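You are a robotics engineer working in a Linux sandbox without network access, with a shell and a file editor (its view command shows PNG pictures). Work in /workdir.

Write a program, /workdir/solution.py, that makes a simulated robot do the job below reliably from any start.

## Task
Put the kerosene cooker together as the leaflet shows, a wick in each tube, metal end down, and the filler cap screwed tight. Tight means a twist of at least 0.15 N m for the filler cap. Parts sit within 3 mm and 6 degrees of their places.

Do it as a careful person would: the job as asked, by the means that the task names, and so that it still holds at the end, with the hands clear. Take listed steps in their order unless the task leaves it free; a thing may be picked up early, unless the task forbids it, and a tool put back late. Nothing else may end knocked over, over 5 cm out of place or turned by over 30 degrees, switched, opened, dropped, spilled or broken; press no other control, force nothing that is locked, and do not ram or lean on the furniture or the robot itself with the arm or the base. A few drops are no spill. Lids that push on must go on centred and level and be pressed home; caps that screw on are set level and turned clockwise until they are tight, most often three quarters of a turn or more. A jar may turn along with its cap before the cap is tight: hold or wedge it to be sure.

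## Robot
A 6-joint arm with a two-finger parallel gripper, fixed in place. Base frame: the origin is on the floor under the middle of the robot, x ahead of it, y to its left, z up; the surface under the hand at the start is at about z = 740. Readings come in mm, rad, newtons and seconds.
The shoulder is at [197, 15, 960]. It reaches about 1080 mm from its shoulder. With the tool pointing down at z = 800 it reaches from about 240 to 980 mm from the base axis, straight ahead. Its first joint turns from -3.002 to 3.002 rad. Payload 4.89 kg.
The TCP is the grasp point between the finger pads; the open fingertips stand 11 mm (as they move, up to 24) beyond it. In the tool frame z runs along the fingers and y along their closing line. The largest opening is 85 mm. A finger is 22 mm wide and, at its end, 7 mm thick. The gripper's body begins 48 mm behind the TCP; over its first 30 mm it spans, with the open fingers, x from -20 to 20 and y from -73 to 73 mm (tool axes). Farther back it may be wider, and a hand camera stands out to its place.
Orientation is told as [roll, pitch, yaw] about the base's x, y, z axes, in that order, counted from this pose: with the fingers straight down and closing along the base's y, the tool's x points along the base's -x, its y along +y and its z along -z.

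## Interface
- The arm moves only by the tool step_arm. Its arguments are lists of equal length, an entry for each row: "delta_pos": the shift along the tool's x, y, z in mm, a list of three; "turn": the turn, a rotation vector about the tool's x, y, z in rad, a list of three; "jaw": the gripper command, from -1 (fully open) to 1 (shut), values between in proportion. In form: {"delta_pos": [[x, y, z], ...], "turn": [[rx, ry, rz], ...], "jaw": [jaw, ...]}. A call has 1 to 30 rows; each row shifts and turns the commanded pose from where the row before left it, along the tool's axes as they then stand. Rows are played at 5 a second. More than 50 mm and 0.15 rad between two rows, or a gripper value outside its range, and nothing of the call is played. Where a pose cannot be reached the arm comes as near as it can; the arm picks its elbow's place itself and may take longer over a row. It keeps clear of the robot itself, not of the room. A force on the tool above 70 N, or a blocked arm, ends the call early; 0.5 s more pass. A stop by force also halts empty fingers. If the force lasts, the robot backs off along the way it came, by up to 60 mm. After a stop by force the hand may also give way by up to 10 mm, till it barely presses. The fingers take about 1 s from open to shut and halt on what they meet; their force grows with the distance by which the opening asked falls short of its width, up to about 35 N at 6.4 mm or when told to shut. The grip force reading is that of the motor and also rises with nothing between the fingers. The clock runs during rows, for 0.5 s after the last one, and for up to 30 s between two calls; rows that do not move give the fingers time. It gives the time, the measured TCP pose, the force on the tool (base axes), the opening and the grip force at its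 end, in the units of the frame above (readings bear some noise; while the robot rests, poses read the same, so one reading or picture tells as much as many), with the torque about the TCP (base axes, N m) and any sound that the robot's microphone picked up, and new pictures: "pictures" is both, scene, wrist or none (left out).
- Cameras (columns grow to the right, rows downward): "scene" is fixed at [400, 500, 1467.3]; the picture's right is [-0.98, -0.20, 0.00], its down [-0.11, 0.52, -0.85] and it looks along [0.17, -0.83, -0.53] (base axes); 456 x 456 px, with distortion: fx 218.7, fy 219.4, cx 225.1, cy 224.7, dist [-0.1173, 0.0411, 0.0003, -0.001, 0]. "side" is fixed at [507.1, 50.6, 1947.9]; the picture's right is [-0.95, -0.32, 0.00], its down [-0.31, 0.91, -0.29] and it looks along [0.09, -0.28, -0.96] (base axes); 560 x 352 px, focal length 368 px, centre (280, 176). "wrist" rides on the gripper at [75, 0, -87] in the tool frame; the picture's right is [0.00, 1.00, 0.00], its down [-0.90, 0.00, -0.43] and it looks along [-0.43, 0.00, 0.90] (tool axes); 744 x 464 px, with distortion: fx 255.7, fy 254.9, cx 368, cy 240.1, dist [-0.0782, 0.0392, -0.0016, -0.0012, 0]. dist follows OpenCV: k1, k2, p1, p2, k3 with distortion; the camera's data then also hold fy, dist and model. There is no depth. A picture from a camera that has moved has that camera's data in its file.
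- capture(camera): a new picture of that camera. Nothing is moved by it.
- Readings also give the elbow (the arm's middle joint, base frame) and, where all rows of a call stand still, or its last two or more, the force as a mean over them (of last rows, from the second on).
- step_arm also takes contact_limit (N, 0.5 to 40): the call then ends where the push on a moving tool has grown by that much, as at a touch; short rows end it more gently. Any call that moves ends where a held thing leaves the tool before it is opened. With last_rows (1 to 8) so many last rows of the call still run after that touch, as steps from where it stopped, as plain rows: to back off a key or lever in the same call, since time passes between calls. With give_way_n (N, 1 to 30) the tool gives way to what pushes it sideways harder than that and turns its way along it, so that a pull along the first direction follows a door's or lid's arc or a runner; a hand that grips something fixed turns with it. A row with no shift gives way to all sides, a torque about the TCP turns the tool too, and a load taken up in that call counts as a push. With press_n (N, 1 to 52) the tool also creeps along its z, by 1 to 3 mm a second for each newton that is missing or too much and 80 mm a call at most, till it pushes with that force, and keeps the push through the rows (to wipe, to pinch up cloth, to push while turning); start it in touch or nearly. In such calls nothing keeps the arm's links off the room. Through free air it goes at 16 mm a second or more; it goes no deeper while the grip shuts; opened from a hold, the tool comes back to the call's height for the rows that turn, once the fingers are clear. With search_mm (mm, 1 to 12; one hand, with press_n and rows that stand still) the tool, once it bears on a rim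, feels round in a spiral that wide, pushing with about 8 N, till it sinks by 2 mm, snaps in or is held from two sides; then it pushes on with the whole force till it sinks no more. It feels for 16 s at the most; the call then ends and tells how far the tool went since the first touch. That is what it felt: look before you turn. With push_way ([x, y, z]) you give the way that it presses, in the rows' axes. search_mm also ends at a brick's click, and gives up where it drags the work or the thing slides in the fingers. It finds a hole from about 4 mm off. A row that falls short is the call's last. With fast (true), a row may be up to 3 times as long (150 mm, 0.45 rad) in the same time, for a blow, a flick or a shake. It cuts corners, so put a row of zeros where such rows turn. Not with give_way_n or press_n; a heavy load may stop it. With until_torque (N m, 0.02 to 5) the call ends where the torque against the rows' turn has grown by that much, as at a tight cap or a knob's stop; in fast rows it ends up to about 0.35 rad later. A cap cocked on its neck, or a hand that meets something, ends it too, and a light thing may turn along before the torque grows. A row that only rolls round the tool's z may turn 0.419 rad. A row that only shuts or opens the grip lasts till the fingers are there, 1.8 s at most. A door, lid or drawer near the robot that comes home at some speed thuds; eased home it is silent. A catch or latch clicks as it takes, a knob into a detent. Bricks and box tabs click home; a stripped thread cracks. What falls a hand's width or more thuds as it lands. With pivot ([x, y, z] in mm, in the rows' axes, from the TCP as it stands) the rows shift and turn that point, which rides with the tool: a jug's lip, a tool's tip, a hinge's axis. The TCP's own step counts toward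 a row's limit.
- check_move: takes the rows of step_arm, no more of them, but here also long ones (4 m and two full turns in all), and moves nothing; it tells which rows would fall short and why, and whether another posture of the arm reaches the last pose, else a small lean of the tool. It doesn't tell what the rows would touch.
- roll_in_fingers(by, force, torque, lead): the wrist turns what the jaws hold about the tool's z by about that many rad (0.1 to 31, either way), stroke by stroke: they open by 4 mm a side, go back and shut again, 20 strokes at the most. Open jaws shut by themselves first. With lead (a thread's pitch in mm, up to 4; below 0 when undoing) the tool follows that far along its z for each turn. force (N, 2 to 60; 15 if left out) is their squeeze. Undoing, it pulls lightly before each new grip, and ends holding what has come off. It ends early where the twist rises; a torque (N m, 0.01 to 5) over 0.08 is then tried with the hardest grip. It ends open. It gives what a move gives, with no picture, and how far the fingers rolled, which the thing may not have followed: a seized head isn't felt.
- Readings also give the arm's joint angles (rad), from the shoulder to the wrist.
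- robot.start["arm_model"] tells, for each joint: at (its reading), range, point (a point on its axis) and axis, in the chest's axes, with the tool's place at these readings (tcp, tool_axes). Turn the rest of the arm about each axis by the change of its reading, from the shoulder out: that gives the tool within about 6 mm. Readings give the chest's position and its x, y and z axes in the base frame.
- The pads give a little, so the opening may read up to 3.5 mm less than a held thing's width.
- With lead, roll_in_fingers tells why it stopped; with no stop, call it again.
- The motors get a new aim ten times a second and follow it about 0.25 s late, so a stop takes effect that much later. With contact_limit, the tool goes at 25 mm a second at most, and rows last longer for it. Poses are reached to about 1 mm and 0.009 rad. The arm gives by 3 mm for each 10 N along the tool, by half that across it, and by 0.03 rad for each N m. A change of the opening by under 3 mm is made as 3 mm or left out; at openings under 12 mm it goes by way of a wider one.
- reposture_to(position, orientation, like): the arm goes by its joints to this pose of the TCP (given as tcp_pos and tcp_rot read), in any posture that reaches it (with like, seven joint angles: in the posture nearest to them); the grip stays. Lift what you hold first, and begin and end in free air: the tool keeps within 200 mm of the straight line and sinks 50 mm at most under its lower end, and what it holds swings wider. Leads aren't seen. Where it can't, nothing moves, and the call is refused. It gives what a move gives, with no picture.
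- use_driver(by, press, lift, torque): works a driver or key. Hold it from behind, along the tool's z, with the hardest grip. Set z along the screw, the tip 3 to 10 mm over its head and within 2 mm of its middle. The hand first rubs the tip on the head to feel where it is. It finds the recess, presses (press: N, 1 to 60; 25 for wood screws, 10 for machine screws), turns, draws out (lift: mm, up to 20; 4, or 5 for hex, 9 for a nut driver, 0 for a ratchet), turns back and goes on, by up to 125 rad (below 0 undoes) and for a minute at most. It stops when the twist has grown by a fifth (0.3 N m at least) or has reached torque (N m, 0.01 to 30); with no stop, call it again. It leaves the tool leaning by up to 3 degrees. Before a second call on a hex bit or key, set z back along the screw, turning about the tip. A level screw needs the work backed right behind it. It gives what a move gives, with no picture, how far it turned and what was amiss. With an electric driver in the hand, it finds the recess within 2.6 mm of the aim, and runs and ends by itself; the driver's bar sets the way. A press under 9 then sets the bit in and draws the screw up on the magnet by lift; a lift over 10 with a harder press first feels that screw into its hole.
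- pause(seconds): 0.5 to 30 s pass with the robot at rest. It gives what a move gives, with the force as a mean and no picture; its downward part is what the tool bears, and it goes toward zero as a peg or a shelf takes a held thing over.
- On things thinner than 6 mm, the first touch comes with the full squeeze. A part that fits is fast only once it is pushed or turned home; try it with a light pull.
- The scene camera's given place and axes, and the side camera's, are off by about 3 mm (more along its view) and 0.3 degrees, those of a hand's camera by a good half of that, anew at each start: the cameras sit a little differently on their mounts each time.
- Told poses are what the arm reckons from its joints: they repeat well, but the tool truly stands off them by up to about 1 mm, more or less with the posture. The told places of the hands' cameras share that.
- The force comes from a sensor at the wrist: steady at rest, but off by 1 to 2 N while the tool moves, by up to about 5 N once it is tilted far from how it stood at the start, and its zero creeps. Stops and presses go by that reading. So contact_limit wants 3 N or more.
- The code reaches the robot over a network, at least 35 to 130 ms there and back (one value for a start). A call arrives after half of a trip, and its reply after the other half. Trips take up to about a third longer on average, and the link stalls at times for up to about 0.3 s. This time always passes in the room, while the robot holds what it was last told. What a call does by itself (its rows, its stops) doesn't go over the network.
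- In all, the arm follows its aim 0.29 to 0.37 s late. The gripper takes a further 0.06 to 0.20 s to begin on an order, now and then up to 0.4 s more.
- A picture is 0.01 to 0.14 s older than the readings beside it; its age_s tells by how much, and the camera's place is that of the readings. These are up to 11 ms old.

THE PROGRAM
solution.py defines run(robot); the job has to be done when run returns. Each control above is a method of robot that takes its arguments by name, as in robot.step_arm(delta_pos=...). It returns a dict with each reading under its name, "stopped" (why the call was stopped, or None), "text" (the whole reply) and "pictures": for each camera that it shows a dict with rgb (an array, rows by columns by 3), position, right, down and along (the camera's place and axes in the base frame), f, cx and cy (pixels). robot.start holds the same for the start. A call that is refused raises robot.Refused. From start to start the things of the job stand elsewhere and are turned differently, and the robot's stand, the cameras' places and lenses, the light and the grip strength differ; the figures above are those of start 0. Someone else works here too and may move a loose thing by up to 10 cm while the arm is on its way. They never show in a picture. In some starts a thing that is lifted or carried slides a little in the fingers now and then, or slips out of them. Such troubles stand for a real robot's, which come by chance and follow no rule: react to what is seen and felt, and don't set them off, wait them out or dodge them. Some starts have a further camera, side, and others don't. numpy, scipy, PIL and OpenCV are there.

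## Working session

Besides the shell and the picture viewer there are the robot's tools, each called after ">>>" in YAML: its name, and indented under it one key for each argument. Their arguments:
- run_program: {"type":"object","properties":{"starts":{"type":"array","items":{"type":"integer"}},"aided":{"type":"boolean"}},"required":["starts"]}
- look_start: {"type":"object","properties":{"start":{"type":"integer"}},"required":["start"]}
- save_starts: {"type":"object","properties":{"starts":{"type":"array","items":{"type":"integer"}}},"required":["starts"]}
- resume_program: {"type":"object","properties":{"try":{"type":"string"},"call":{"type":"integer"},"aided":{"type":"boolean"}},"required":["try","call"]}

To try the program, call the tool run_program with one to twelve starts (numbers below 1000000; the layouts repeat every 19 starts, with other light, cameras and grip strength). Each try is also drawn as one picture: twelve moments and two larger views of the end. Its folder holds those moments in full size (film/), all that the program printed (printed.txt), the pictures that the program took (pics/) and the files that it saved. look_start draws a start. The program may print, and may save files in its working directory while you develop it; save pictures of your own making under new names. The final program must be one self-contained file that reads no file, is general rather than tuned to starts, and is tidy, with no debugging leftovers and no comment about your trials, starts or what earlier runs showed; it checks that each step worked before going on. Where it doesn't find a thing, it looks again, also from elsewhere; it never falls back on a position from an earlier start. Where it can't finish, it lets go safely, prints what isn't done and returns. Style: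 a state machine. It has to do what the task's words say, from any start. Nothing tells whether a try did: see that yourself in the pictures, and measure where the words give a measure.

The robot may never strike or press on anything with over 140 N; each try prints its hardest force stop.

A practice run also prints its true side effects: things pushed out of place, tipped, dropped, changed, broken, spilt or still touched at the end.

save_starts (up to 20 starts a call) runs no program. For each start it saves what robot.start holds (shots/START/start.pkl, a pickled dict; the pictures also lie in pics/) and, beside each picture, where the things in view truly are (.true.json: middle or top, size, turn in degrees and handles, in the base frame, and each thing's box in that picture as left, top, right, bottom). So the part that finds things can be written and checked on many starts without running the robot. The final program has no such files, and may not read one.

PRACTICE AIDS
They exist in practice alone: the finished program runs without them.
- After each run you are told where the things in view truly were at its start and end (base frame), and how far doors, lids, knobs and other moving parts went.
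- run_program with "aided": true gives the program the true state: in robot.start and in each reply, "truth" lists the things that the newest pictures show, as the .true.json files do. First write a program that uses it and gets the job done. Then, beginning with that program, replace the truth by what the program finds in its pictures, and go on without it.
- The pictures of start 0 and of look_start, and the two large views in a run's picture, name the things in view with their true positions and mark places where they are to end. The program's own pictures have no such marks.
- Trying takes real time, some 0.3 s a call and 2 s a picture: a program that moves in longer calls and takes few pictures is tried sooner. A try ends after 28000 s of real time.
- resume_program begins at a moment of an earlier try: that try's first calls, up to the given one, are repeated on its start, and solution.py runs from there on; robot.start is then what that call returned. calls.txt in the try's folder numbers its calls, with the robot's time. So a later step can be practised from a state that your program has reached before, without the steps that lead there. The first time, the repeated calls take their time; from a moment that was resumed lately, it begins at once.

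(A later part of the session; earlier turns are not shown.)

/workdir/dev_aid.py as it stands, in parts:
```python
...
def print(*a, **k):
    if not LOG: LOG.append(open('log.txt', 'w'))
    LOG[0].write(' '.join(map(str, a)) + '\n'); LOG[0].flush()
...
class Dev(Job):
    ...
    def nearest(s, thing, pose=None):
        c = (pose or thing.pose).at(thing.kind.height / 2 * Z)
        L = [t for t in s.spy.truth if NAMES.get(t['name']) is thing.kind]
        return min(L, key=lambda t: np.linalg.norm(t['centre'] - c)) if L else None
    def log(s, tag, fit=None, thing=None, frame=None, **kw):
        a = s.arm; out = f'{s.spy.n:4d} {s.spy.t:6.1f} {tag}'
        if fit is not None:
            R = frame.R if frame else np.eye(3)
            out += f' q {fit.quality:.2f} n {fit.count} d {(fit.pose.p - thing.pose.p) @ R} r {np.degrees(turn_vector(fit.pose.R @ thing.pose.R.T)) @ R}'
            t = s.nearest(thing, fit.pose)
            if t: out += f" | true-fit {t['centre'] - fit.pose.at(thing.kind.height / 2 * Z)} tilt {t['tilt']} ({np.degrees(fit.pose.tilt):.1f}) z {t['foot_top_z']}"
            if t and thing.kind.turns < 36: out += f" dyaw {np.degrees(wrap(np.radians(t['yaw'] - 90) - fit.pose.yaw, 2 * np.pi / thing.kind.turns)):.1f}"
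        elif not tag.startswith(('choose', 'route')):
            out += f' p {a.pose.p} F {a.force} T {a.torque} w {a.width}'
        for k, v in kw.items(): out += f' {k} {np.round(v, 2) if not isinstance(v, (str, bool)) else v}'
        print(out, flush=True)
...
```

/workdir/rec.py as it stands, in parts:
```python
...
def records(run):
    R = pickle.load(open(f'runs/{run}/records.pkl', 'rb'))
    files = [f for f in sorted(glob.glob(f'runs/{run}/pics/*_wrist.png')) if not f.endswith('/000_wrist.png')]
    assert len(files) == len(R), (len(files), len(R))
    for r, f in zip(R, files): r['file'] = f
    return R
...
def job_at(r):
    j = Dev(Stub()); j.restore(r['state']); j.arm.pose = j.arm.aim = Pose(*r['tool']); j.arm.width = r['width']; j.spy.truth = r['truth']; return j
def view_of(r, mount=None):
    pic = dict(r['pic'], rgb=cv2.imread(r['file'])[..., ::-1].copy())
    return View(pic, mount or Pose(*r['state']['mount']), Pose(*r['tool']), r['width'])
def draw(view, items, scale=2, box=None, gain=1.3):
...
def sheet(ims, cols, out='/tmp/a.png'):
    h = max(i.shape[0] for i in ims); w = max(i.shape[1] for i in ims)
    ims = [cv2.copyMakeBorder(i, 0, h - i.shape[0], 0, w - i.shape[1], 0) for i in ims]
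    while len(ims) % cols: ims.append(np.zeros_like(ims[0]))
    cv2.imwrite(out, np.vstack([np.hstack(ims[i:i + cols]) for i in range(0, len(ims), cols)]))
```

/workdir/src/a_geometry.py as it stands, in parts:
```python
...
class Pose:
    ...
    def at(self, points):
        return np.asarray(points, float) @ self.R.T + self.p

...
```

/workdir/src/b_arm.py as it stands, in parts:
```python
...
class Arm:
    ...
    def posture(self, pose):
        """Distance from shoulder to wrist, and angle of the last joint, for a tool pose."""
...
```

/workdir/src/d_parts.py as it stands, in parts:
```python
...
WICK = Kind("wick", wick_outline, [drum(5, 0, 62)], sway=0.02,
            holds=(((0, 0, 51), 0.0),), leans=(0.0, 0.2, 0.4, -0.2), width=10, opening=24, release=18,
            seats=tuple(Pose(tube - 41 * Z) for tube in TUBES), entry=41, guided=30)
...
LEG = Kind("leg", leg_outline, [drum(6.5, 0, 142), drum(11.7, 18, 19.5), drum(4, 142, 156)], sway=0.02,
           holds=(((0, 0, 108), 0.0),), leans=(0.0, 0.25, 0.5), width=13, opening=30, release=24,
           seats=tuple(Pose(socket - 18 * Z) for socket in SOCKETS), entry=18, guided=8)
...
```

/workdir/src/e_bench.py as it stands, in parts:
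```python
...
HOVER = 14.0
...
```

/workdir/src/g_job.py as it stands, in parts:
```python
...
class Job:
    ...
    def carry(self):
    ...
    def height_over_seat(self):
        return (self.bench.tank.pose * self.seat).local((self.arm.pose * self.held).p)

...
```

>>> run_program:
  starts: [0,1,2,3,4,5,6,7]
  aided: true

```text
start 0: the program ran to its end; ended at 626 s after 298 calls; force stops 0; side effects: none; picture: runs/011_start0/film.png
truly, at the start (base frame, mm): stove tank middle [735.0, -372.0, 791.0], turned -133.0 degrees; inner burner sleeve middle [578.0, -515.0, 782.0], turned -128.0 degrees; outer burner sleeve middle [466.0, -413.0, 780.0], turned -131.0 degrees; heat shield middle [322.0, -577.0, 785.0], turned -172.0 degrees; stove leg middle [908.0, 68.0, 828.0], turned -140.0 degrees; stove leg middle [874.0, 39.0, 828.0], turned -140.0 degrees; stove leg middle [840.0, 10.0, 828.0], turned -140.0 degrees; top ring middle [997.0, -140.0, 749.0], turned -58.0 degrees; pot grate middle [457.0, -762.0, 754.0], turned 16.0 degrees; fuel strainer middle [661.0, -218.0, 754.0], turned 153.0 degrees; filler cap middle [579.0, -275.0, 748.0], turned -91.0 degrees
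truly, at the end (base frame, mm): stove tank middle [756.0, -423.0, 791.0], turned -133.0 degrees; stove wick middle [722.0, -415.0, 826.0], turned 96.0 degrees; stove wick middle [746.0, -389.0, 826.0], turned 168.0 degrees; stove wick middle [732.0, -449.0, 826.0], turned 133.0 degrees; inner burner sleeve middle [756.0, -423.0, 877.0], turned -114.0 degrees; outer burner sleeve middle [757.0, -423.0, 875.0], turned -111.0 degrees; heat shield middle [757.0, -423.0, 880.0], turned -131.0 degrees; stove leg middle [416.0, -560.0, 749.0], turned -167.0 degrees; stove leg middle [779.0, -326.0, 875.0], turned 119.0 degrees; stove leg middle [829.0, -491.0, 875.0], turned 171.0 degrees; top ring middle [509.0, -585.0, 757.0], turned 17.0 degrees; pot grate middle [756.0, -423.0, 939.0], turned 92.0 degrees; fuel strainer middle [685.0, -357.0, 828.0], turned 157.0 degrees; filler cap middle [685.0, -356.0, 839.0], turned 50.0 degrees; wick holder middle [731.0, -97.0, 753.0], turned -144.0 degrees; leaflet middle [1176.0, -389.0, 873.0], turned -128.0 degrees

start 1: the program ran to its end; ended at 624 s after 283 calls; force stops 0; side effects: none; picture: runs/011_start1/film.png
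truly, at the start (base frame, mm): stove tank middle [683.0, -399.0, 791.0], turned 136.0 degrees; stove wick middle [631.0, -106.0, 777.0], turned -135.0 degrees; stove wick middle [607.0, -130.0, 777.0], turned -135.0 degrees; stove wick middle [583.0, -154.0, 777.0], turned -135.0 degrees; stove wick middle [559.0, -178.0, 777.0], turned -135.0 degrees; stove wick middle [535.0, -202.0, 777.0], turned -135.0 degrees; stove wick middle [511.0, -226.0, 777.0], turned -135.0 degrees; inner burner sleeve middle [465.0, -500.0, 782.0], turned -110.0 degrees; outer burner sleeve middle [397.0, -411.0, 780.0], turned -134.0 degrees; heat shield middle [312.0, -556.0, 785.0], turned 68.0 degrees; stove leg middle [836.0, 74.0, 828.0], turned -139.0 degrees; stove leg middle [803.0, 44.0, 828.0], turned -139.0 degrees; stove leg middle [769.0, 15.0, 828.0], turned -139.0 degrees; top ring middle [934.0, -99.0, 749.0], turned 36.0 degrees; pot grate middle [441.0, -735.0, 754.0], turned -70.0 degrees; fuel strainer middle [284.0, -423.0, 754.0], turned 46.0 degrees
truly, at the end (base frame, mm): stove tank middle [683.0, -399.0, 791.0], turned 136.0 degrees; stove wick middle [657.0, -374.0, 826.0], turned -64.0 degrees; stove wick middle [719.0, -372.0, 847.0], turned 41.0 degrees; stove wick middle [674.0, -434.0, 826.0], turned 152.0 degrees; inner burner sleeve middle [682.0, -399.0, 877.0], turned -96.0 degrees; outer burner sleeve middle [677.0, -403.0, 883.0], turned -103.0 degrees; heat shield middle [682.0, -400.0, 880.0], turned 111.0 degrees; stove leg middle [654.0, -304.0, 875.0], turned 178.0 degrees; stove leg middle [448.0, -625.0, 750.0], turned 14.0 degrees; stove leg middle [779.0, -425.0, 875.0], turned 157.0 degrees; top ring middle [680.0, -401.0,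 934.0], turned 15.0 degrees; pot grate middle [684.0, -398.0, 948.0], turned 3.0 degrees; filler cap middle [751.0, -329.0, 839.0], turned 59.0 degrees; leaflet middle [1056.0, -435.0, 873.0], turned -149.0 degrees; wick holder middle [571.0, -166.0, 753.0], turned -135.0 degrees

start 2: the program ran to its end; ended at 551 s after 268 calls; force stops 0; side effects: none; picture: runs/011_start2/film.png
truly, at the start (base frame, mm): stove tank middle [777.0, -333.0, 791.0], turned -141.0 degrees; stove wick middle [738.0, -123.0, 777.0], turned -133.0 degrees; stove wick middle [715.0, -148.0, 777.0], turned -133.0 degrees; inner burner sleeve middle [721.0, -555.0, 782.0], turned 45.0 degrees; outer burner sleeve middle [496.0, -416.0, 780.0], turned 1.0 degrees; heat shield middle [340.0, -562.0, 785.0], turned -15.0 degrees; stove leg middle [979.0, 129.0, 828.0], turned -143.0 degrees; stove leg middle [943.0, 102.0, 828.0], turned -143.0 degrees; stove leg middle [907.0, 74.0, 828.0], turned -143.0 degrees; top ring middle [993.0, -111.0, 749.0], turned -136.0 degrees; pot grate middle [604.0, -661.0, 754.0], turned 127.0 degrees; fuel strainer middle [582.0, -272.0, 754.0], turned -93.0 degrees; filler cap middle [634.0, -225.0, 748.0], turned -15.0 degrees; wick holder middle [773.0, -86.0, 753.0], turned -133.0 degrees
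truly, at the end (base frame, mm): stove tank middle [777.0, -333.0, 791.0], turned -141.0 degrees; stove wick middle [744.0, -320.0, 826.0], turned 125.0 degrees; stove wick middle [771.0, -297.0, 826.0], turned 150.0 degrees; stove wick middle [750.0, -356.0, 826.0], turned 160.0 degrees; inner burner sleeve middle [777.0, -334.0, 878.0], turned 61.0 degrees; outer burner sleeve middle [777.0, -332.0, 875.0], turned 21.0 degrees; heat shield middle [777.0, -333.0, 880.0], turned 30.0 degrees; stove leg middle [678.0, -349.0, 875.0], turned -151.0 degrees; stove leg middle [813.0, -239.0, 875.0], turned 119.0 degrees; stove leg middle [840.0, -410.0, 875.0], turned -111.0 degrees; top ring middle [777.0, -333.0, 949.0], turned -140.0 degrees; pot grate middle [777.0, -332.0, 952.0], turned 174.0 degrees; fuel strainer middle [716.0, -257.0, 828.0], turned -81.0 degrees; filler cap middle [715.0, -257.0, 839.0], turned 123.0 degrees; wick holder middle [773.0, -86.0, 753.0], turned -133.0 degrees; leaflet middle [1150.0, -354.0, 873.0], turned -136.0 degrees

start 3: the program ran to its end; ended at 571 s after 280 calls; force stops 0; side effects: none; picture: runs/011_start3/film.png
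truly, at the start (base frame, mm): stove tank middle [679.0, -219.0, 791.0], turned -137.0 degrees; stove wick middle [683.0, 41.0, 777.0], turned -144.0 degrees; stove wick middle [655.0, 21.0, 777.0], turned -144.0 degrees; stove wick middle [600.0, -19.0, 777.0], turned -144.0 degrees; stove wick middle [572.0, -38.0, 777.0], turned -144.0 degrees; stove wick middle [544.0, -58.0, 777.0], turned -144.0 degrees; inner burner sleeve middle [609.0, -421.0, 782.0], turned 33.0 degrees; outer burner sleeve middle [433.0, -298.0, 780.0], turned -139.0 degrees; heat shield middle [257.0, -437.0, 785.0], turned -135.0 degrees; stove leg middle [867.0, 215.0, 828.0], turned -147.0 degrees; stove leg middle [830.0, 191.0, 828.0], turned -147.0 degrees; stove leg middle [792.0, 166.0, 828.0], turned -147.0 degrees; top ring middle [945.0, 27.0, 749.0], turned 48.0 degrees; pot grate middle [452.0, -555.0, 754.0], turned -6.0 degrees; fuel strainer middle [551.0, -386.0, 754.0], turned 146.0 degrees; filler cap middle [878.0, -181.0, 748.0], turned 106.0 degrees
truly, at the end (base frame, mm): stove tank middle [678.0, -219.0, 791.0], turned -137.0 degrees; inner burner sleeve middle [678.0, -219.0, 877.0], turned 52.0 degrees; outer burner sleeve middle [679.0, -219.0, 875.0], turned -112.0 degrees; heat shield middle [678.0, -219.0, 880.0], turned -85.0 degrees; stove leg middle [386.0, -308.0, 750.0], turned -162.0 degrees; stove leg middle [707.0, -123.0, 875.0], turned 103.0 degrees; stove leg middle [747.0, -291.0, 875.0], turned -177.0 degrees; top ring middle [908.0, 181.0, 768.0], turned 40.0 degrees; pot grate middle [452.0, -555.0, 754.0], turned -6.0 degrees; fuel strainer middle [611.0, -147.0, 828.0], turned 154.0 degrees; filler cap middle [611.0, -148.0, 839.0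], turned -118.0 degrees; leg holder middle [829.0, 191.0, 754.0], turned -57.0 degrees; wick holder middle [613.0, -9.0, 753.0], turned -144.0 degrees; leaflet middle [1020.0, -373.0, 873.0], turned -137.0 degrees

start 4: the program crashed; ended at 71 s after 41 calls; force stops 0; side effects: none; picture: runs/011_start4/film.png
truly, at the start (base frame, mm): stove tank middle [782.0, -273.0, 791.0], turned -152.0 degrees; stove wick middle [865.0, 114.0, 777.0], turned -128.0 degrees; stove wick middle [844.0, 88.0, 777.0], turned -128.0 degrees; stove wick middle [823.0, 61.0, 777.0], turned -128.0 degrees; stove wick middle [802.0, 34.0, 777.0], turned -128.0 degrees; stove wick middle [781.0, 8.0, 777.0], turned -128.0 degrees; stove wick middle [759.0, -19.0, 777.0], turned -128.0 degrees; inner burner sleeve middle [553.0, -206.0, 782.0], turned -46.0 degrees; outer burner sleeve middle [485.0, -305.0, 780.0], turned -126.0 degrees; heat shield middle [425.0, -482.0, 785.0], turned 81.0 degrees; stove leg middle [1014.0, 178.0, 828.0], turned -150.0 degrees; stove leg middle [975.0, 156.0, 828.0], turned -150.0 degrees; stove leg middle [936.0, 133.0, 828.0], turned -150.0 degrees; top ring middle [1062.0, -37.0, 749.0], turned -129.0 degrees; pot grate middle [595.0, -622.0, 754.0], turned -152.0 degrees; fuel strainer middle [599.0, -137.0, 754.0], turned 26.0 degrees
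truly, at the end (base frame, mm): stove tank middle [782.0, -273.0, 791.0], turned -152.0 degrees; stove wick middle [865.0, 114.0, 777.0], turned -128.0 degrees; stove wick middle [844.0, 88.0, 777.0], turned -128.0 degrees; stove wick middle [823.0, 61.0, 777.0], turned -128.0 degrees; stove wick middle [802.0, 34.0, 777.0], turned -128.0 degrees; stove wick middle [781.0, 8.0, 777.0], turned -128.0 degrees; stove wick middle [759.0, -19.0, 777.0], turned -128.0 degrees; inner burner sleeve middle [553.0, -206.0, 782.0], turned -46.0 degrees; outer burner sleeve middle [485.0, -305.0, 780.0], turned -126.0 degrees; heat shield middle [425.0, -482.0, 785.0], turned 81.0 degrees; stove leg middle [1014.0, 178.0, 828.0], turned -150.0 degrees; stove leg middle [975.0, 156.0, 828.0], turned -150.0 degrees; stove leg middle [936.0, 133.0, 828.0], turned -150.0 degrees; top ring middle [1062.0, -37.0, 749.0], turned -129.0 degrees; pot grate middle [595.0, -622.0, 754.0], turned -152.0 degrees; fuel strainer middle [737.0, -187.0, 828.0], turned -23.0 degrees
Traceback (most recent call last):
  File "solution.py", line 1034, in run
    try: j.run()
         ~~~~~^^
  File "solution.py", line 779, in run
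    state = state()
  File "solution.py", line 815, in choose
    self.part = min(bench.loose(kind), key=lambda t: apart(t.pose.p, hub))
                ~~~^^^^^^^^^^^^^^^^^^^^^^^^^^^^^^^^^^^^^^^^^^^^^^^^^^^^^^^
ValueError: min() iterable argument is empty

start 5: the program ran to its end; ended at 565 s after 286 calls; force stops 0; side effects: none; picture: runs/011_start5/film.png
truly, at the start (base frame, mm): stove tank middle [710.0, -202.0, 791.0], turned -139.0 degrees; stove wick middle [769.0, 107.0, 777.0], turned -132.0 degrees; stove wick middle [746.0, 82.0, 777.0], turned -132.0 degrees; stove wick middle [723.0, 57.0, 777.0], turned -132.0 degrees; stove wick middle [700.0, 32.0, 777.0], turned -132.0 degrees; stove wick middle [677.0, 7.0, 777.0], turned -132.0 degrees; stove wick middle [655.0, -18.0, 777.0], turned -132.0 degrees; inner burner sleeve middle [603.0, -395.0, 782.0], turned -91.0 degrees; outer burner sleeve middle [425.0, -183.0, 780.0], turned -94.0 degrees; heat shield middle [324.0, -411.0, 785.0], turned 173.0 degrees; stove leg middle [929.0, 269.0, 828.0], turned -150.0 degrees; stove leg middle [890.0, 247.0, 828.0], turned -150.0 degrees; stove leg middle [851.0, 225.0, 828.0], turned -150.0 degrees; top ring middle [957.0, 18.0, 749.0], turned -52.0 degrees; pot grate middle [501.0, -560.0, 754.0], turned -73.0 degrees; fuel strainer middle [618.0, -61.0, 754.0], turned -74.0 degrees
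truly, at the end (base frame, mm): stove tank middle [761.0, -141.0, 791.0], turned -138.0 degrees; stove wick middle [727.0, -130.0, 826.0], turned 122.0 degrees; stove wick middle [735.0, -165.0, 826.0], turned 162.0 degrees; stove wick middle [754.0, -106.0, 826.0], turned 162.0 degrees; inner burner sleeve middle [761.0, -141.0, 877.0], turned -58.0 degrees; outer burner sleeve middle [761.0, -141.0, 875.0], turned -69.0 degrees; heat shield middle [761.0, -141.0, 880.0], turned -137.0 degrees; stove leg middle [663.0, -163.0, 875.0], turned -168.0 degrees; stove leg middle [791.0, -46.0, 875.0], turned 113.0 degrees; stove leg middle [828.0, -215.0, 875.0], turned -178.0 degrees; top ring middle [762.0, -141.0, 949.0], turned -138.0 degrees; pot grate middle [761.0, -142.0, 952.0], turned -2.0 degrees; fuel strainer middle [695.0, -70.0, 828.0], turned -158.0 degrees; filler cap middle [695.0, -69.0, 839.0], turned 55.0 degrees; wick holder middle [712.0, 45.0, 753.0], turned -132.0 degrees; leaflet middle [1041.0, -316.0, 873.0], turned -127.0 degrees

start 6: the program ran to its end; ended at 520 s after 260 calls; force stops 0; side effects: none; picture: runs/011_start6/film.png
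truly, at the start (base frame, mm): stove tank middle [780.0, -209.0, 791.0], turned 48.0 degrees; stove wick middle [775.0, 111.0, 777.0], turned -132.0 degrees; stove wick middle [683.0, 10.0, 777.0], turned -132.0 degrees; stove wick middle [661.0, -15.0, 777.0], turned -132.0 degrees; inner burner sleeve middle [672.0, -398.0, 782.0], turned -110.0 degrees; outer burner sleeve middle [513.0, -251.0, 780.0], turned -135.0 degrees; heat shield middle [370.0, -401.0, 785.0], turned -141.0 degrees; stove leg middle [962.0, 277.0, 828.0], turned -136.0 degrees; stove leg middle [930.0, 245.0, 828.0], turned -136.0 degrees; stove leg middle [897.0, 214.0, 828.0], turned -136.0 degrees; top ring middle [992.0, 7.0, 749.0], turned -114.0 degrees; pot grate middle [546.0, -551.0, 754.0], turned 178.0 degrees; fuel strainer middle [610.0, -109.0, 754.0], turned 13.0 degrees; filler cap middle [395.0, -266.0, 748.0], turned 81.0 degrees; wick holder middle [718.0, 48.0, 753.0], turned -132.0 degrees
truly, at the end (base frame, mm): stove tank middle [780.0, -209.0, 791.0], turned 48.0 degrees; stove wick middle [745.0, -202.0, 826.0], turned 128.0 degrees; stove wick middle [769.0, -175.0, 826.0], turned 158.0 degrees; stove wick middle [755.0, -236.0, 826.0], turned 178.0 degrees; inner burner sleeve middle [780.0, -210.0, 877.0], turned -92.0 degrees; outer burner sleeve middle [779.0, -210.0, 875.0], turned -124.0 degrees; heat shield middle [780.0, -209.0, 880.0], turned -101.0 degrees; stove leg middle [705.0, -142.0, 875.0], turned -162.0 degrees; stove leg middle [759.0, -307.0, 875.0], turned -92.0 degrees; stove leg middle [875.0, -178.0, 875.0], turned -172.0 degrees; top ring middle [780.0, -209.0, 949.0], turned 168.0 degrees; pot grate middle [780.0, -210.0, 952.0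], turned -87.0 degrees; fuel strainer middle [852.0, -276.0, 828.0], turned 9.0 degrees; filler cap middle [852.0, -275.0, 839.0], turned -38.0 degrees; leaflet middle [1137.0, -273.0, 873.0], turned -125.0 degrees; wick holder middle [717.0, 48.0, 753.0], turned -132.0 degrees

start 7: the program ran to its end; ended at 506 s after 243 calls; force stops 0; side effects: none; picture: runs/011_start7/film.png
truly, at the start (base frame, mm): stove tank middle [803.0, -184.0, 791.0], turned 47.0 degrees; stove wick middle [746.0, 70.0, 777.0], turned -137.0 degrees; stove wick middle [721.0, 47.0, 777.0], turned -137.0 degrees; stove wick middle [696.0, 24.0, 777.0], turned -137.0 degrees; stove wick middle [671.0, 1.0, 777.0], turned -137.0 degrees; stove wick middle [646.0, -22.0, 777.0], turned -137.0 degrees; inner burner sleeve middle [607.0, -332.0, 782.0], turned 159.0 degrees; outer burner sleeve middle [453.0, -264.0, 780.0], turned -48.0 degrees; heat shield middle [294.0, -510.0, 785.0], turned -105.0 degrees; stove leg middle [930.0, 192.0, 828.0], turned -151.0 degrees; stove leg middle [891.0, 170.0, 828.0], turned -151.0 degrees; stove leg middle [852.0, 148.0, 828.0], turned -151.0 degrees; top ring middle [1048.0, -12.0, 749.0], turned -142.0 degrees; pot grate middle [706.0, -500.0, 754.0], turned 98.0 degrees; fuel strainer middle [619.0, -138.0, 754.0], turned 1.0 degrees; filler cap middle [588.0, -215.0, 748.0], turned -144.0 degrees
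truly, at the end (base frame, mm): stove tank middle [808.0, -196.0, 791.0], turned 41.0 degrees; stove wick middle [773.0, -184.0, 826.0], turned 120.0 degrees; stove wick middle [834.0, -173.0, 826.0], turned 111.0 degrees; stove wick middle [842.0, -208.0, 826.0], turned 161.0 degrees; inner burner sleeve middle [807.0, -196.0, 877.0], turned 172.0 degrees; outer burner sleeve middle [808.0, -196.0, 875.0], turned -25.0 degrees; heat shield middle [807.0, -196.0, 880.0], turned -61.0 degrees; stove leg middle [742.0, -121.0, 875.0], turned -179.0 degrees; stove leg middle [776.0, -291.0, 875.0], turned -109.0 degrees; stove leg middle [907.0, -174.0, 875.0], turned -172.0 degrees; top ring middle [898.0, -123.0, 846.0], turned 143.0 degrees; pot grate middle [706.0, -500.0, 754.0], turned 98.0 degrees; fuel strainer middle [873.0, -270.0, 828.0], turned -1.0 degrees; filler cap middle [872.0, -269.0, 839.0], turned -2.0 degrees; wick holder middle [709.0, 36.0, 753.0], turned -137.0 degrees; leaflet middle [1146.0, -316.0, 873.0], turned -135.0 degrees
```

```bash
cd /workdir; for s in 0 1 2 3 4 5 6 7; do echo "== $s"; grep "!!\|searched" runs/011_start$s/log.txt | cut -c1-260; done
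```

```text
== 0
   !! MOVED stove tank [756.0, -423.0, 791.0] -133.0 0 was [ 735.79 -371.31  739.68] 227.2820089882585
   !! call 63 roll_in_fingers the twist at the wrist rose to the torque asked for
   !! call 168 step_arm stopped in row 3: it sank and bears again, or is held from two sides; the commanded pose is now the measured one
 168  355.6 searched p [ 752.  -421.2  912.1] F [0.6 0.6 1.7] T [0.02 0.27 0.  ] w 56.1 off [-5.03 -2.14  1.54] text stopped in row 3: it sank and bears again, or is held from two sides; the commanded pose is now the measured one
   !! call 210 step_arm stopped in row 5: the held thing left the tool; the commanded pose is now the measured one
 210  434.5 !! DROPPED leg p [ 835.5   10.4 1024.4] F [ 0.4 -0.2 -0.4] T [ 0.    0.05 -0.02] w 0.0 at [839.41  11.32 893.63] frm [839.48  10.69 750.03] text stopped in row 5: the held thing left the tool; the commanded pose is now the measured one
   !! FELL [([840.0, 9.0, 828.0], -137.0, 0, [750.0, 906.0])]
 261  549.2 searched p [ 660.8 -454.4  945.7] F [ 1.3 -0.4  6.6] T [ 0.11 -0.01  0.01] w 14.1 off [-0.42 -2.14 17.78] text None
 280  595.3 searched p [ 849.1 -351.1  963.5] F [ 1.3 -1.2  5.2] T [-0.13  0.17  0.05] w 3.5 off [-0.73 -2.36  1.25] text None
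== 1
   !! call 54 roll_in_fingers the twist at the wrist rose to the torque asked for
 117  276.0 searched p [ 690.5 -362.9  911.5] F [-2.4 -0.1  7.1] T [0.06 0.4  0.  ] w 10.0 off [ 1.37  0.92 41.56] text None
   !! call 161 step_arm stopped in row 3: it sank and bears again, or is held from two sides; the commanded pose is now the measured one
 161  355.0 searched p [ 682.2 -399.9  913.5] F [0.2 0.  1.2] T [-0.02  0.01  0.  ] w 55.6 off [ 2.5  -0.8   0.49] text stopped in row 3: it sank and bears again, or is held from two sides; the commanded pose is now the measured one
   !! call 176 step_arm stopped in row 3: it sank and bears again, or is held from two sides; the commanded pose is now the measured one
 176  393.6 searched p [ 641.2 -435.9  925.1] F [-0.6  0.8  1.7] T [ 0.12 -0.18  0.06] w 4.1 off [0.5  0.05 9.03] text stopped in row 3: it sank and bears again, or is held from two sides; the commanded pose is now the measured one
   !! call 195 step_arm stopped in row 3: it sank and bears again, or is held from two sides; the commanded pose is now the measured one
 195  435.4 searched p [ 713.  -344.5  942.9] F [ 0.8 -0.2  1.1] T [ 0.    0.2  -0.01] w 3.6 off [ 4.9  -3.75 11.74] text stopped in row 3: it sank and bears again, or is held from two sides; the commanded pose is now the measured one
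 227  507.5 searched p [ 613.8 -471.7  946.2] F [0.4 2.6 7.6] T [ 0.21 -0.02  0.02] w 13.6 off [ 2.52 -1.65 17.4 ] text None
   !! call 260 step_arm stopped in row 3: it sank and bears again, or is held from two sides; the commanded pose is now the measured one
 260  573.6 searched p [ 727.  -294.7  968.3] F [0.2 0.5 0.1] T [ 0.02 -0.14  0.02] w 2.7 off [-3.44  0.07  1.03] text stopped in row 3: it sank and bears again, or is held from two sides; the commanded pose is now the measured one
 280  620.1 searched p [ 724.3 -397.8  980. ] F [-1.4  0.6  3.4] T [ 0.32 -0.22  0.  ] w 8.0 off [ 1.71 -0.03  7.17] text None
== 2
== 3
   !! call 55 roll_in_fingers the twist at the wrist rose to the torque asked for
   !! call 179 step_arm stopped in row 5: the held thing left the tool; the commanded pose is now the measured one
 179  361.2 !! DROPPED heat shield p [ 319.3 -422.6 1002.4] F [ 0.2 -0.5  0.2] T [0.07 0.02 0.  ] w 0.0 at [ 258.21 -438.41  902.82] frm [ 258.4  -438.9   740.22] text stopped in row 5: the held thing left the tool; the commanded pose is now the measured one
   !! FELL [([280.0, -440.0, 785.0], -133.0, 0, [740.0, 830.0])]
   !! call 225 step_arm stopped in row 5: the held thing left the tool; the commanded pose is now the measured one
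 225  450.7 !! DROPPED leg p [829.7 187.3 993.5] F [-0.2  0.1  0.8] T [ 0.   -0.03 -0.03] w 0.0 at [828.43 187.3  860.63] frm [830.49 189.97 750.03] text stopped in row 5: the held thing left the tool; the commanded pose is now the measured one
   !! FELL [([830.0, 192.0, 828.0], -155.0, 0, [750.0, 906.0])]
 260  534.2 searched p [ 583.  -245.5  944.7] F [0.3 1.  7.2] T [ 0.14 -0.1  -0.02] w 13.7 off [-0.6  -0.95 15.34] text None
   !! call 271 step_arm stopped in row 9: the held thing left the tool; the commanded pose is now the measured one
 271  554.0 !! DROPPED top ring p [ 883.1   77.2 1008.8] F [0.  0.1 0.3] T [-0.01  0.   -0.02] w 0.0 at [873.32 -37.07 979.02] frm [946.47  26.29 739.54] text stopped in row 9: the held thing left the tool; the commanded pose is now the measured one
   !! FELL [([908.0, 181.0, 768.0], 40.0, 9, [733.0, 802.0])]
== 4
== 5
   !! MOVED stove tank [761.0, -141.0, 791.0] -138.0 0 was [ 710.72 -202.68  739.92] 221.29512100061376
   !! call 63 roll_in_fingers the twist at the wrist rose to the torque asked for
== 6
   !! call 54 roll_in_fingers the twist at the wrist rose to the torque asked for
== 7
   !! call 53 roll_in_fingers the twist at the wrist rose to the torque asked for
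 169  363.3 searched p [ 820.2 -140.6  919.2] F [ 2.8 -1.6  8. ] T [ 0.02 -0.18  0.04] w 4.1 off [-1.28  0.24  1.8 ] text None
   !! call 234 step_arm stopped in row 16: the held thing left the tool; the commanded pose is now the measured one
 234  487.6 !! DROPPED top ring p [789.2 -71.7 998.5] F [-0.1  0.1  0.7] T [ 0.    0.   -0.01] w 0.0 at [ 804.2  -185.51  968.6 ] frm [1048.87  -12.96  738.74] text stopped in row 16: the held thing left the tool; the commanded pose is now the measured one
   !! FELL [([898.0, -123.0, 846.0], 143.0, 62, [696.0, 996.0])]
```

```bash
cd /workdir
f(){ awk -v a=$2 -v b=$3 '$1>=a && $1<=b' runs/011_start$1/log.txt | grep -v "opened\|route" | sed 's/| true-fit/|/; s/touched//' | cut -c1-165; echo; }; f 0 249 262; f 1 216 228; f 3 248 271; f 7 228 234; f 1 106 117; grep -c . runs/011_start2/log.txt; grep "rolled" runs/011_start?/log.txt | cut -c1-20,100-260
```

```text
 250  516.1 down p [909.3  68.4 881.4] F [ 0.8 -0.4  0.1] T [0.05 0.12 0.02] w 29.7 err [ 0.01 -0.84 -0.84]  False
 251  517.8 shut p [909.3  68.4 881.7] F [ 0.7 -0.3  0.4] T [0.03 0.11 0.01] w 14.1
 252  524.6 carried p [ 663.8 -453.3  958.2] F [ 0.5 -0.4 -0.7] T [0.02 0.1  0.01] w 14.1 cost 3.83 roll -0.79
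 253  524.6 in hand q 0.64 n 75 d [ 8.06  0.72 -0.27] r [-0.1   2.76  0.16] | [ 3.21 -0.72  0.29] tilt 1 (2.5) z [826.0, 983.0]
 253  524.6 tank q 0.87 n 73 d [-1.36 -0.76 -0.14] r [ 0.   -0.    0.05] | [ 0.16 -1.29  0.2 ] tilt 0 (0.0) z [740.0, 843.0] dyaw -0.3
 258  530.5 lowered p [ 662.2 -452.4  946.6] F [ 1.  -0.9  0.5] T [ 0.07  0.12 -0.02] w 14.1 off [ 0.62 -0.09 18.68]  True
 259  531.8 lowered p [ 662.2 -452.5  946.6] F [ 1.  -0.7  0.7] T [-0.01  0.12 -0.02] w 14.1 off [ 0.62 -0.19 18.68]  True
 261  549.2 searched p [ 660.8 -454.4  945.7] F [ 1.3 -0.4  6.6] T [ 0.11 -0.01  0.01] w 14.1 off [-0.42 -2.14 17.78] text None

 217  475.6 down p [800.9  45.2 882.4] F [ 0.5  0.7 -0.2] T [-0.08  0.09  0.  ] w 29.6 err [-0.11 -0.52  0.19]  False
 218  477.3 shut p [800.8  45.3 882. ] F [0.7 0.4 0. ] T [-0.04  0.13 -0.01] w 13.9
 219  484.1 carried p [ 609.9 -470.4  962.4] F [ 0.3  0.4 -0.4] T [-0.05  0.05  0.  ] w 13.9 cost 11.04 roll -1.35
 220  484.1 in hand q 0.40 n 66 d [4.99 1.91 0.23] r [-0.89  1.62  0.04] | [ 3.02  0.48 -0.1 ] tilt 1 (1.5) z [830.0, 987.0]
 220  484.1 tank q 0.75 n 100 d [-0.74 -0.26  0.03] r [ 0.    0.   -0.09] | [ 2.45 -0.39  0.03] tilt 0 (0.0) z [740.0, 843.0] dyaw -0.0
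 224  488.8 lowered p [ 611.8 -470.2  946.7] F [0.6 0.1 0.2] T [-0.01  0.06  0.  ] w 13.9 off [ 0.18 -0.86 17.9 ]  True
 225  490.1 lowered p [ 611.8 -470.2  946.7] F [0.6 0.  0.2] T [-0.04  0.03  0.  ] w 13.9 off [ 0.18 -0.86 17.9 ]  True
 227  507.5 searched p [ 613.8 -471.7  946.2] F [0.4 2.6 7.6] T [ 0.21 -0.02  0.02] w 13.6 off [ 2.52 -1.65 17.4 ] text None

 249  498.1 locate q 0.92 n 94 d [ 0.79 -0.36  0.06] r [-0.03  0.77 -0.  ] | [-1.85  0.32 -0.06] tilt 0 (0.8) z [750.0, 906.0]
 251  503.5 down p [870.1 214.1 881.4] F [-0.5  0.   1. ] T [-0.01 -0.08  0.01] w 30.0 err [ 0.52 -0.6  -0.84]  False
 252  505.1 shut p [870.1 214.2 881.4] F [-0.4  0.2  1.1] T [ 0.01 -0.08  0.01] w 14.1
 253  511.7 carried p [ 583.6 -243.2  961. ] F [-0.3 -0.8  1.1] T [ 0.13 -0.04 -0.02] w 14.1 cost 2.86 roll -0.56
 254  511.7 in hand q 0.59 n 64 d [ 4.77 -1.11  0.76] r [ 0.5   0.98 -0.05] | [ 1.46 -0.21  0.11] tilt 1 (1.3) z [829.0, 986.0]
 254  511.7 tank q 0.86 n 77 d [-1.16 -0.85  0.07] r [ 0.  -0.   0.1] | [-0.08  0.63 -0.68] tilt 0 (0.0) z [740.0, 843.0] dyaw -0.8
 257  515.4 lowered p [ 585.  -243.7  946.4] F [-0.4  0.5  2. ] T [-0.09 -0.06  0.  ] w 14.1 off [ 0.52  0.47 17.05]  True
 258  516.6 lowered p [ 585.1 -243.8  946.4] F [-0.1  0.3  2. ] T [-0.08 -0.1   0.  ] w 14.1 off [ 0.77  0.38 17.05]  True
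 260  534.2 searched p [ 583.  -245.5  944.7] F [0.3 1.  7.2] T [ 0.14 -0.1  -0.02] w 13.7 off [-0.6  -0.95 15.34] text None
 263  537.5 check q 0.07 n 58 d [ 0.  -0.1  0. ] r [ 0.02  0.   -0.  ] | [166.02 -47.34  -0.18] tilt 0 (0.0) z [797.0, 953.0]
 263  537.5 choose top ring cost 12.6 lean 0.0 roll -0.13
 265  543.5 locate q 0.70 n 114 d [ 1.47 -0.71 -0.46] r [ 0. -0. -0.] | [-1.47  0.71  0.46] tilt 0 (0.0) z [740.0, 758.0] dyaw 0.0
 269  549.6 down p [930.9 140.4 767.9] F [-0.7 -0.1  1.7] T [ 0.01 -0.12 -0.01] w 26.9 err [ 0.42  0.23 -0.34]  False
 270  551.3 shut p [931.  140.5 768.4] F [-0.7  0.3  3.8] T [-0.03 -0.01  0.08] w 3.6
 271  554.0 !! DROPPED top ring p [ 883.1   77.2 1008.8] F [0.  0.1 0.3] T [-0.01  0.   -0.02] w 0.0 at [873.32 -37.07 979.02] frm [946.47  26.29 739.54] text stoppe

 228  476.1 locate q 0.80 n 139 d [ 0.87 -0.96 -1.26] r [ 0.    0.   -0.01] | [-0.87  0.96  1.26] tilt 0 (0.0) z [740.0, 758.0] dyaw 0.0
 232  482.1 down p [951.   47.8 768. ] F [-0.7  0.   2.5] T [-0.01 -0.06  0.  ] w 26.9 err [-0.35 -0.19  0.56]  False
 233  483.8 shut p [951.1  48.3 768.3] F [-0.8  0.9  3.2] T [-0.02 -0.14  0.12] w 3.2
 234  487.6 !! DROPPED top ring p [789.2 -71.7 998.5] F [-0.1  0.1  0.7] T [ 0.    0.   -0.01] w 0.0 at [ 804.2  -185.51  968.6 ] frm [1048.87  -12.96  738.74] text 

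 106  244.7 down p [ 584.8 -147.8  822.1] F [0.3 0.5 0.3] T [-0.06  0.04  0.02] w 24.5 err [-0.46  0.27  0.91]  False
 107  246.4 shut p [ 584.8 -147.8  822.1] F [0.3 0.3 0.1] T [-0.04  0.04  0.  ] w 10.0
 108  251.6 carried p [ 689.4 -362.8  926.6] F [0.3 0.3 0.4] T [-0.01  0.06  0.  ] w 10.0 cost 256.28 roll 0.05
 109  251.6 in hand q 0.19 n 23 d [-0.87  0.38 -1.18] r [-0.25  0.57 -0.  ] | [-5.5   3.46 -0.67] tilt 1 (0.8) z [851.0, 913.0]
 109  251.6 tank q 0.71 n 310 d [-0.03  0.13 -0.01] r [-0.    0.   -0.08] | [ 2.04 -0.92 -0.5 ] tilt 0 (0.0) z [740.0, 843.0] dyaw -0.1
 114  257.4 lowered p [ 688.1 -362.   913. ] F [ 0.2 -2.8  1.2] T [-0.2   0.09  0.  ] w 10.0 off [-0.31 -0.54 43.07]  True
 115  258.6 lowered p [ 688.  -361.8  913. ] F [ 0.7 -2.9  1.4] T [-0.21  0.15  0.01] w 10.0 off [-0.3  -0.46 43.08]  True
 117  276.0 searched p [ 690.5 -362.9  911.5] F [-2.4 -0.1  7.1] T [0.06 0.4  0.  ] w 10.0 off [ 1.37  0.92 41.56] text None

204
runs/011_start0/log. 0.02] w 52.4 off [-1.5   1.52 -2.7 ] text {'stopped': 'the twist at the wrist rose to the torque asked for', 'fingers rolled': 13.352, 'strokes': 6}
runs/011_start1/log. 0.  ] w 51.2 off [-0.48 -2.23 -2.81] text {'stopped': 'the twist at the wrist rose to the torque asked for', 'fingers rolled': 13.16, 'strokes': 6}
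runs/011_start2/log. 0.  ] w 52.4 off [ 0.94  1.33 -3.39] text {'stopped': None, 'fingers rolled': 13.771, 'strokes': 7}
runs/011_start3/log.04 -0.01] w 52.5 off [ 1.96  0.37 -6.39] text {'stopped': 'the twist at the wrist rose to the torque asked for', 'fingers rolled': 12.95, 'strokes': 6}
runs/011_start5/log.  ] w 51.9 off [ 3.35  0.48 -4.16] text {'stopped': 'the twist at the wrist rose to the torque asked for', 'fingers rolled': 12.846, 'strokes': 6}
runs/011_start6/log.12  0.  ] w 51.4 off [-0.9  -1.92 -3.17] text {'stopped': 'the twist at the wrist rose to the torque asked for', 'fingers rolled': 12.898, 'strokes': 6}
runs/011_start7/log.01 -0.01] w 51.2 off [ 3.99  1.46 -3.52] text {'stopped': 'the twist at the wrist rose to the torque asked for', 'fingers rolled': 12.828, 'strokes': 6}
```

```bash
cd /workdir && cat > slides.py <<'E'
from rec import *
import sys
for run in sys.argv[1:]:
    R=records(run); out=[]
    for r in R:
        st=r['state']
        if st['held'] is None: continue
        j=job_at(r); part=j.part; pose=j.arm.pose*j.held
        if abs(j.height_over_seat()[2]-part.kind.entry-HOVER)>3: continue
        t=j.nearest(part,pose); tt=j.nearest(j.bench.tank)
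        if not t or not tt: continue
        off=tt['centre']-j.bench.tank.pose.at(51.5*Z)
        if np.linalg.norm(off)>8: off=np.zeros(3)
        d=(t['centre']-off-pose.at(part.kind.height/2*Z))@j.arm.pose.R
        if np.linalg.norm(d)>2.3 or t['tilt']>2: print(run,r['n'],part.kind.name,'slide(tool)',d.round(1),'tilt',t['tilt'],'w',r['width'])
E
python3 slides.py 010_start8 011_start{0,1,2,3,5,6,7}
```

```text
010_start8 38 filler cap slide(tool) [ 2.7  0.3 -1.4] tilt 0 w 34.4
010_start8 127 wick slide(tool) [ 1.9 -2.3  0.1] tilt 1 w 10.0
010_start8 145 inner sleeve slide(tool) [-2.2 -1.  -1. ] tilt 0 w 56.0
010_start8 233 top ring slide(tool) [-0.8  1.6  4.3] tilt 2 w 4.8
011_start0 162 inner sleeve slide(tool) [-2.4  1.2 -0.9] tilt 0 w 56.1
011_start0 239 leg slide(tool) [2.3 0.1 0. ] tilt 1 w 14.1
011_start0 273 top ring slide(tool) [4.3 1.  4.1] tilt 2 w 4.0
011_start0 292 grate slide(tool) [-1.7  1.7 -0.9] tilt 0 w 7.9
011_start1 49 filler cap slide(tool) [-0.8  1.6 -1.5] tilt 0 w 34.3
011_start1 77 wick slide(tool) [-0.5 -2.5 -0.6] tilt 0 w 10.0
011_start1 109 wick slide(tool) [ 7.2 -1.9 -1. ] tilt 1 w 10.0
011_start1 171 outer sleeve slide(tool) [ 1.5 -1.9  0.3] tilt 0 w 4.1
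011_start1 254 top ring slide(tool) [ 5.7 -0.1  4.3] tilt 2 w 3.2
011_start1 273 grate slide(tool) [ 1.7  1.4 -1. ] tilt 1 w 8.0
011_start2 77 wick slide(tool) [4.4 0.3 0.1] tilt 1 w 9.9
011_start2 91 wick slide(tool) [ 2.7  2.2 -0.9] tilt 1 w 9.5
011_start2 104 wick slide(tool) [ 0.9  2.5 -0.3] tilt 1 w 9.9
011_start2 119 wick slide(tool) [ 1.3  2.5 -0.5] tilt 1 w 9.9
011_start2 134 wick slide(tool) [3.5 0.7 0.4] tilt 1 w 9.9
011_start2 153 inner sleeve slide(tool) [-2.5  1.8 -0.7] tilt 0 w 56.1
011_start2 167 outer sleeve slide(tool) [-0.9  3.7  0.4] tilt 1 w 4.1
011_start2 217 leg slide(tool) [ 2.7  0.6 -0.7] tilt 0 w 13.9
011_start2 247 top ring slide(tool) [-3.4  1.4  4.9] tilt 3 w 3.1
011_start2 262 grate slide(tool) [ 0.1  2.3 -0.4] tilt 1 w 8.2
011_start3 51 filler cap slide(tool) [ 1.5 -0.2 -2. ] tilt 0 w 34.9
011_start3 136 wick slide(tool) [ 1.3  1.4 -1.5] tilt 0 w 10.1
011_start3 151 inner sleeve slide(tool) [-1.5  0.5 -1.7] tilt 0 w 55.2
011_start3 195 heat shield slide(tool) [-0.1  2.2  2.5] tilt 2 w 3.6
011_start5 60 filler cap slide(tool) [ 2.3  0.3 -1.5] tilt 0 w 34.8
011_start5 89 wick slide(tool) [-2.9  0.4 -0.4] tilt 2 w 9.9
011_start5 105 wick slide(tool) [ 4.2 -1.3 -1. ] tilt 1 w 9.9
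011_start5 179 outer sleeve slide(tool) [-1.7 -2.2 -0.7] tilt 0 w 3.9
011_start5 261 top ring slide(tool) [-1.  -1.1  3.1] tilt 2 w 4.8
011_start6 122 wick slide(tool) [-0.7 -2.1 -0.1] tilt 3 w 10.4
011_start6 240 top ring slide(tool) [-0.8 -0.3  4.7] tilt 2 w 4.1
011_start7 64 wick slide(tool) [ 3.9 -0.1  0.4] tilt 1 w 10.0
011_start7 180 heat shield slide(tool) [-0.4 -1.2  2. ] tilt 1 w 3.6
```

```bash
cd /workdir && cat > slides.py <<'E'
from rec import *
import sys
def cases(runs):
  for run in runs:
    R=records(run)
    for i,r in enumerate(R):
        st=r['state']
        if st['held'] is None or R[i-1]['state']['held'] is not None: continue
        j=job_at(r); part=j.part; pose=j.arm.pose*j.held
        t=j.nearest(part,pose); tt=j.nearest(j.bench.tank)
        if not t or not tt: continue
        off=tt['centre']-j.bench.tank.pose.at(51.5*Z)
        if np.linalg.norm(off)>8: off=np.zeros(3)
        d=(t['centre']-off-pose.at(part.kind.height/2*Z))@j.arm.pose.R
        yield run,r,R[i-1],j,d,t,off
if __name__=='__main__':
  last=None
  for run,r,p,j,d,t,off in cases(sys.argv[1:]):
    if j.part.kind in (WICK,LEG):
        if run!=last: print('\n'+run); last=run
        roll=j.arm.posture(j.arm.pose)[1]-j.arm.posture(Pose(*p['tool']))[1]
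        print(' %s%d[%.1f %.1f %.1f t%d r%.1f]'%(j.part.kind.name[0],r['n'],*d,t['tilt'],roll),end='')
E
python3 slides.py 010_start8 011_start{0,1,2,3,5,6,7}
python3 - <<'E'
from slides import *
ims=[]
for run,r,p,j,d,t,off in cases(['011_start0','011_start1','011_start2','011_start3']):
    if j.part.kind in (WICK,LEG) and (np.linalg.norm(d)>4.2 or len(ims)in(0,5)):
        im=draw(view_of(r),[(j.part.kind.outline,j.arm.pose*j.held,[(j.arm.pose*j.held,j.part.kind.drums)])],2.5,(310,170,430,380)); cv2.putText(im,f"{run[-1]} {r['n']} {d.round(0)}",(5,16),0,.5,(0,255,255),1); ims.append(im)
sheet(ims,5)
E
```

```text
010_start8
 w57[-0.9 -0.9 -0.6 t1 r1.3] w74[-0.0 1.8 -0.3 t1 r2.0] w86[-0.9 -1.4 -0.3 t1 r0.1] w100[-1.2 -0.4 -0.9 t1 r1.0] w113[-1.5 0.1 0.0 t1 r0.9] w127[1.9 -2.3 0.1 t1 r-1.5] l186[0.6 -1.7 -0.6 t1 r-0.1] l202[-0.4 0.6 -0.3 t1 r1.6] l217[-0.6 1.0 0.6 t1 r0.4]
011_start0
 w75[0.2 1.0 0.2 t1 r0.4] w89[-1.0 0.3 0.3 t0 r-0.4] w104[1.0 0.9 -0.3 t1 r1.4] w119[-0.3 1.6 -1.4 t0 r0.6] w134[0.2 1.0 0.5 t2 r0.5] w149[1.9 0.2 -0.9 t0 r1.9] l226[0.9 1.3 -0.1 t1 r0.4] l239[2.3 0.1 0.0 t1 r1.3] l253[-0.1 2.1 -0.4 t1 r-0.7]
011_start1
 w64[0.4 -1.1 -0.9 t1 r1.5] w77[-0.5 -2.5 -0.6 t0 r2.4] w94[0.4 -1.0 -1.0 t0 r0.7] w109[7.2 -1.9 -1.0 t1 r1.4] w129[0.5 -1.4 -0.5 t1 r1.2] w142[0.0 1.2 -0.5 t0 r-1.6] l205[1.0 -1.6 0.5 t0 r0.6] l220[1.1 1.1 0.5 t1 r-0.9] l240[-0.1 -2.0 0.1 t1 r0.2]
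011_start2
 w63[0.3 1.8 0.1 t1 r1.0] w77[4.4 0.3 0.1 t1 r0.0] w91[2.7 2.2 -0.9 t1 r1.6] w104[0.9 2.5 -0.3 t1 r0.8] w119[1.3 2.5 -0.5 t1 r1.0] w134[3.5 0.7 0.4 t1 r1.3] l200[0.9 -0.6 -0.1 t1 r-1.2] l217[2.7 0.6 -0.7 t0 r1.3] l233[0.2 2.1 -0.2 t0 r-0.6]
011_start3
 w65[-0.3 0.1 -1.3 t2 r0.6] w81[-0.1 -1.0 -1.7 t1 r-0.2] w95[-0.7 1.0 -1.3 t0 r1.6] w111[-0.5 0.6 -1.0 t1 r0.4] w124[-0.5 -0.1 -1.5 t1 r0.6] w136[1.3 1.4 -1.5 t0 r1.4] l209[0.9 0.5 -0.2 t1 r-0.1] l241[0.2 0.8 -0.6 t1 r1.3] l254[0.8 -0.1 0.0 t1 r-0.6]
011_start5
 w75[0.0 -1.6 0.0 t1 r-1.3] w89[-2.9 0.4 -0.4 t2 r2.1] w105[4.2 -1.3 -1.0 t1 r0.0] w121[-1.2 -1.2 -0.4 t2 r0.9] w133[-1.5 -0.9 -0.0 t1 r0.8] w148[-1.0 1.3 -1.1 t1 r1.5] l213[-0.1 -1.1 -0.2 t0 r-0.1] l229[-0.7 0.6 -0.2 t0 r1.3] l244[0.3 -0.4 -0.9 t0 r-0.3]
011_start6
 w64[0.3 -0.9 -0.7 t1 r0.9] w77[-0.1 0.6 -0.4 t1 r-0.1] w91[-0.2 -1.3 -0.7 t1 r1.7] w107[0.3 -1.3 -0.2 t1 r0.5] w122[-0.7 -2.1 -0.1 t3 r0.9] w140[-1.4 -1.6 0.1 t1 r1.3] l195[0.6 -0.1 0.5 t0 r0.2] l211[0.6 0.5 0.3 t1 r-1.6] l225[0.7 -0.6 0.0 t1 r-0.1]
011_start7
 w64[3.9 -0.1 0.4 t1 r0.8] w77[-0.4 0.1 -0.3 t1 r-0.1] w91[0.1 0.7 0.4 t0 r1.6] w106[0.1 1.0 -0.2 t2 r0.8] w120[-0.3 1.3 0.3 t2 r0.7] w134[0.2 0.5 0.5 t1 r1.3] l193[-0.8 -1.1 -0.2 t1 r0.0] l206[1.5 -0.4 0.4 t0 r-1.4] l220[0.2 -0.3 0.5 t0 r-0.1]
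```

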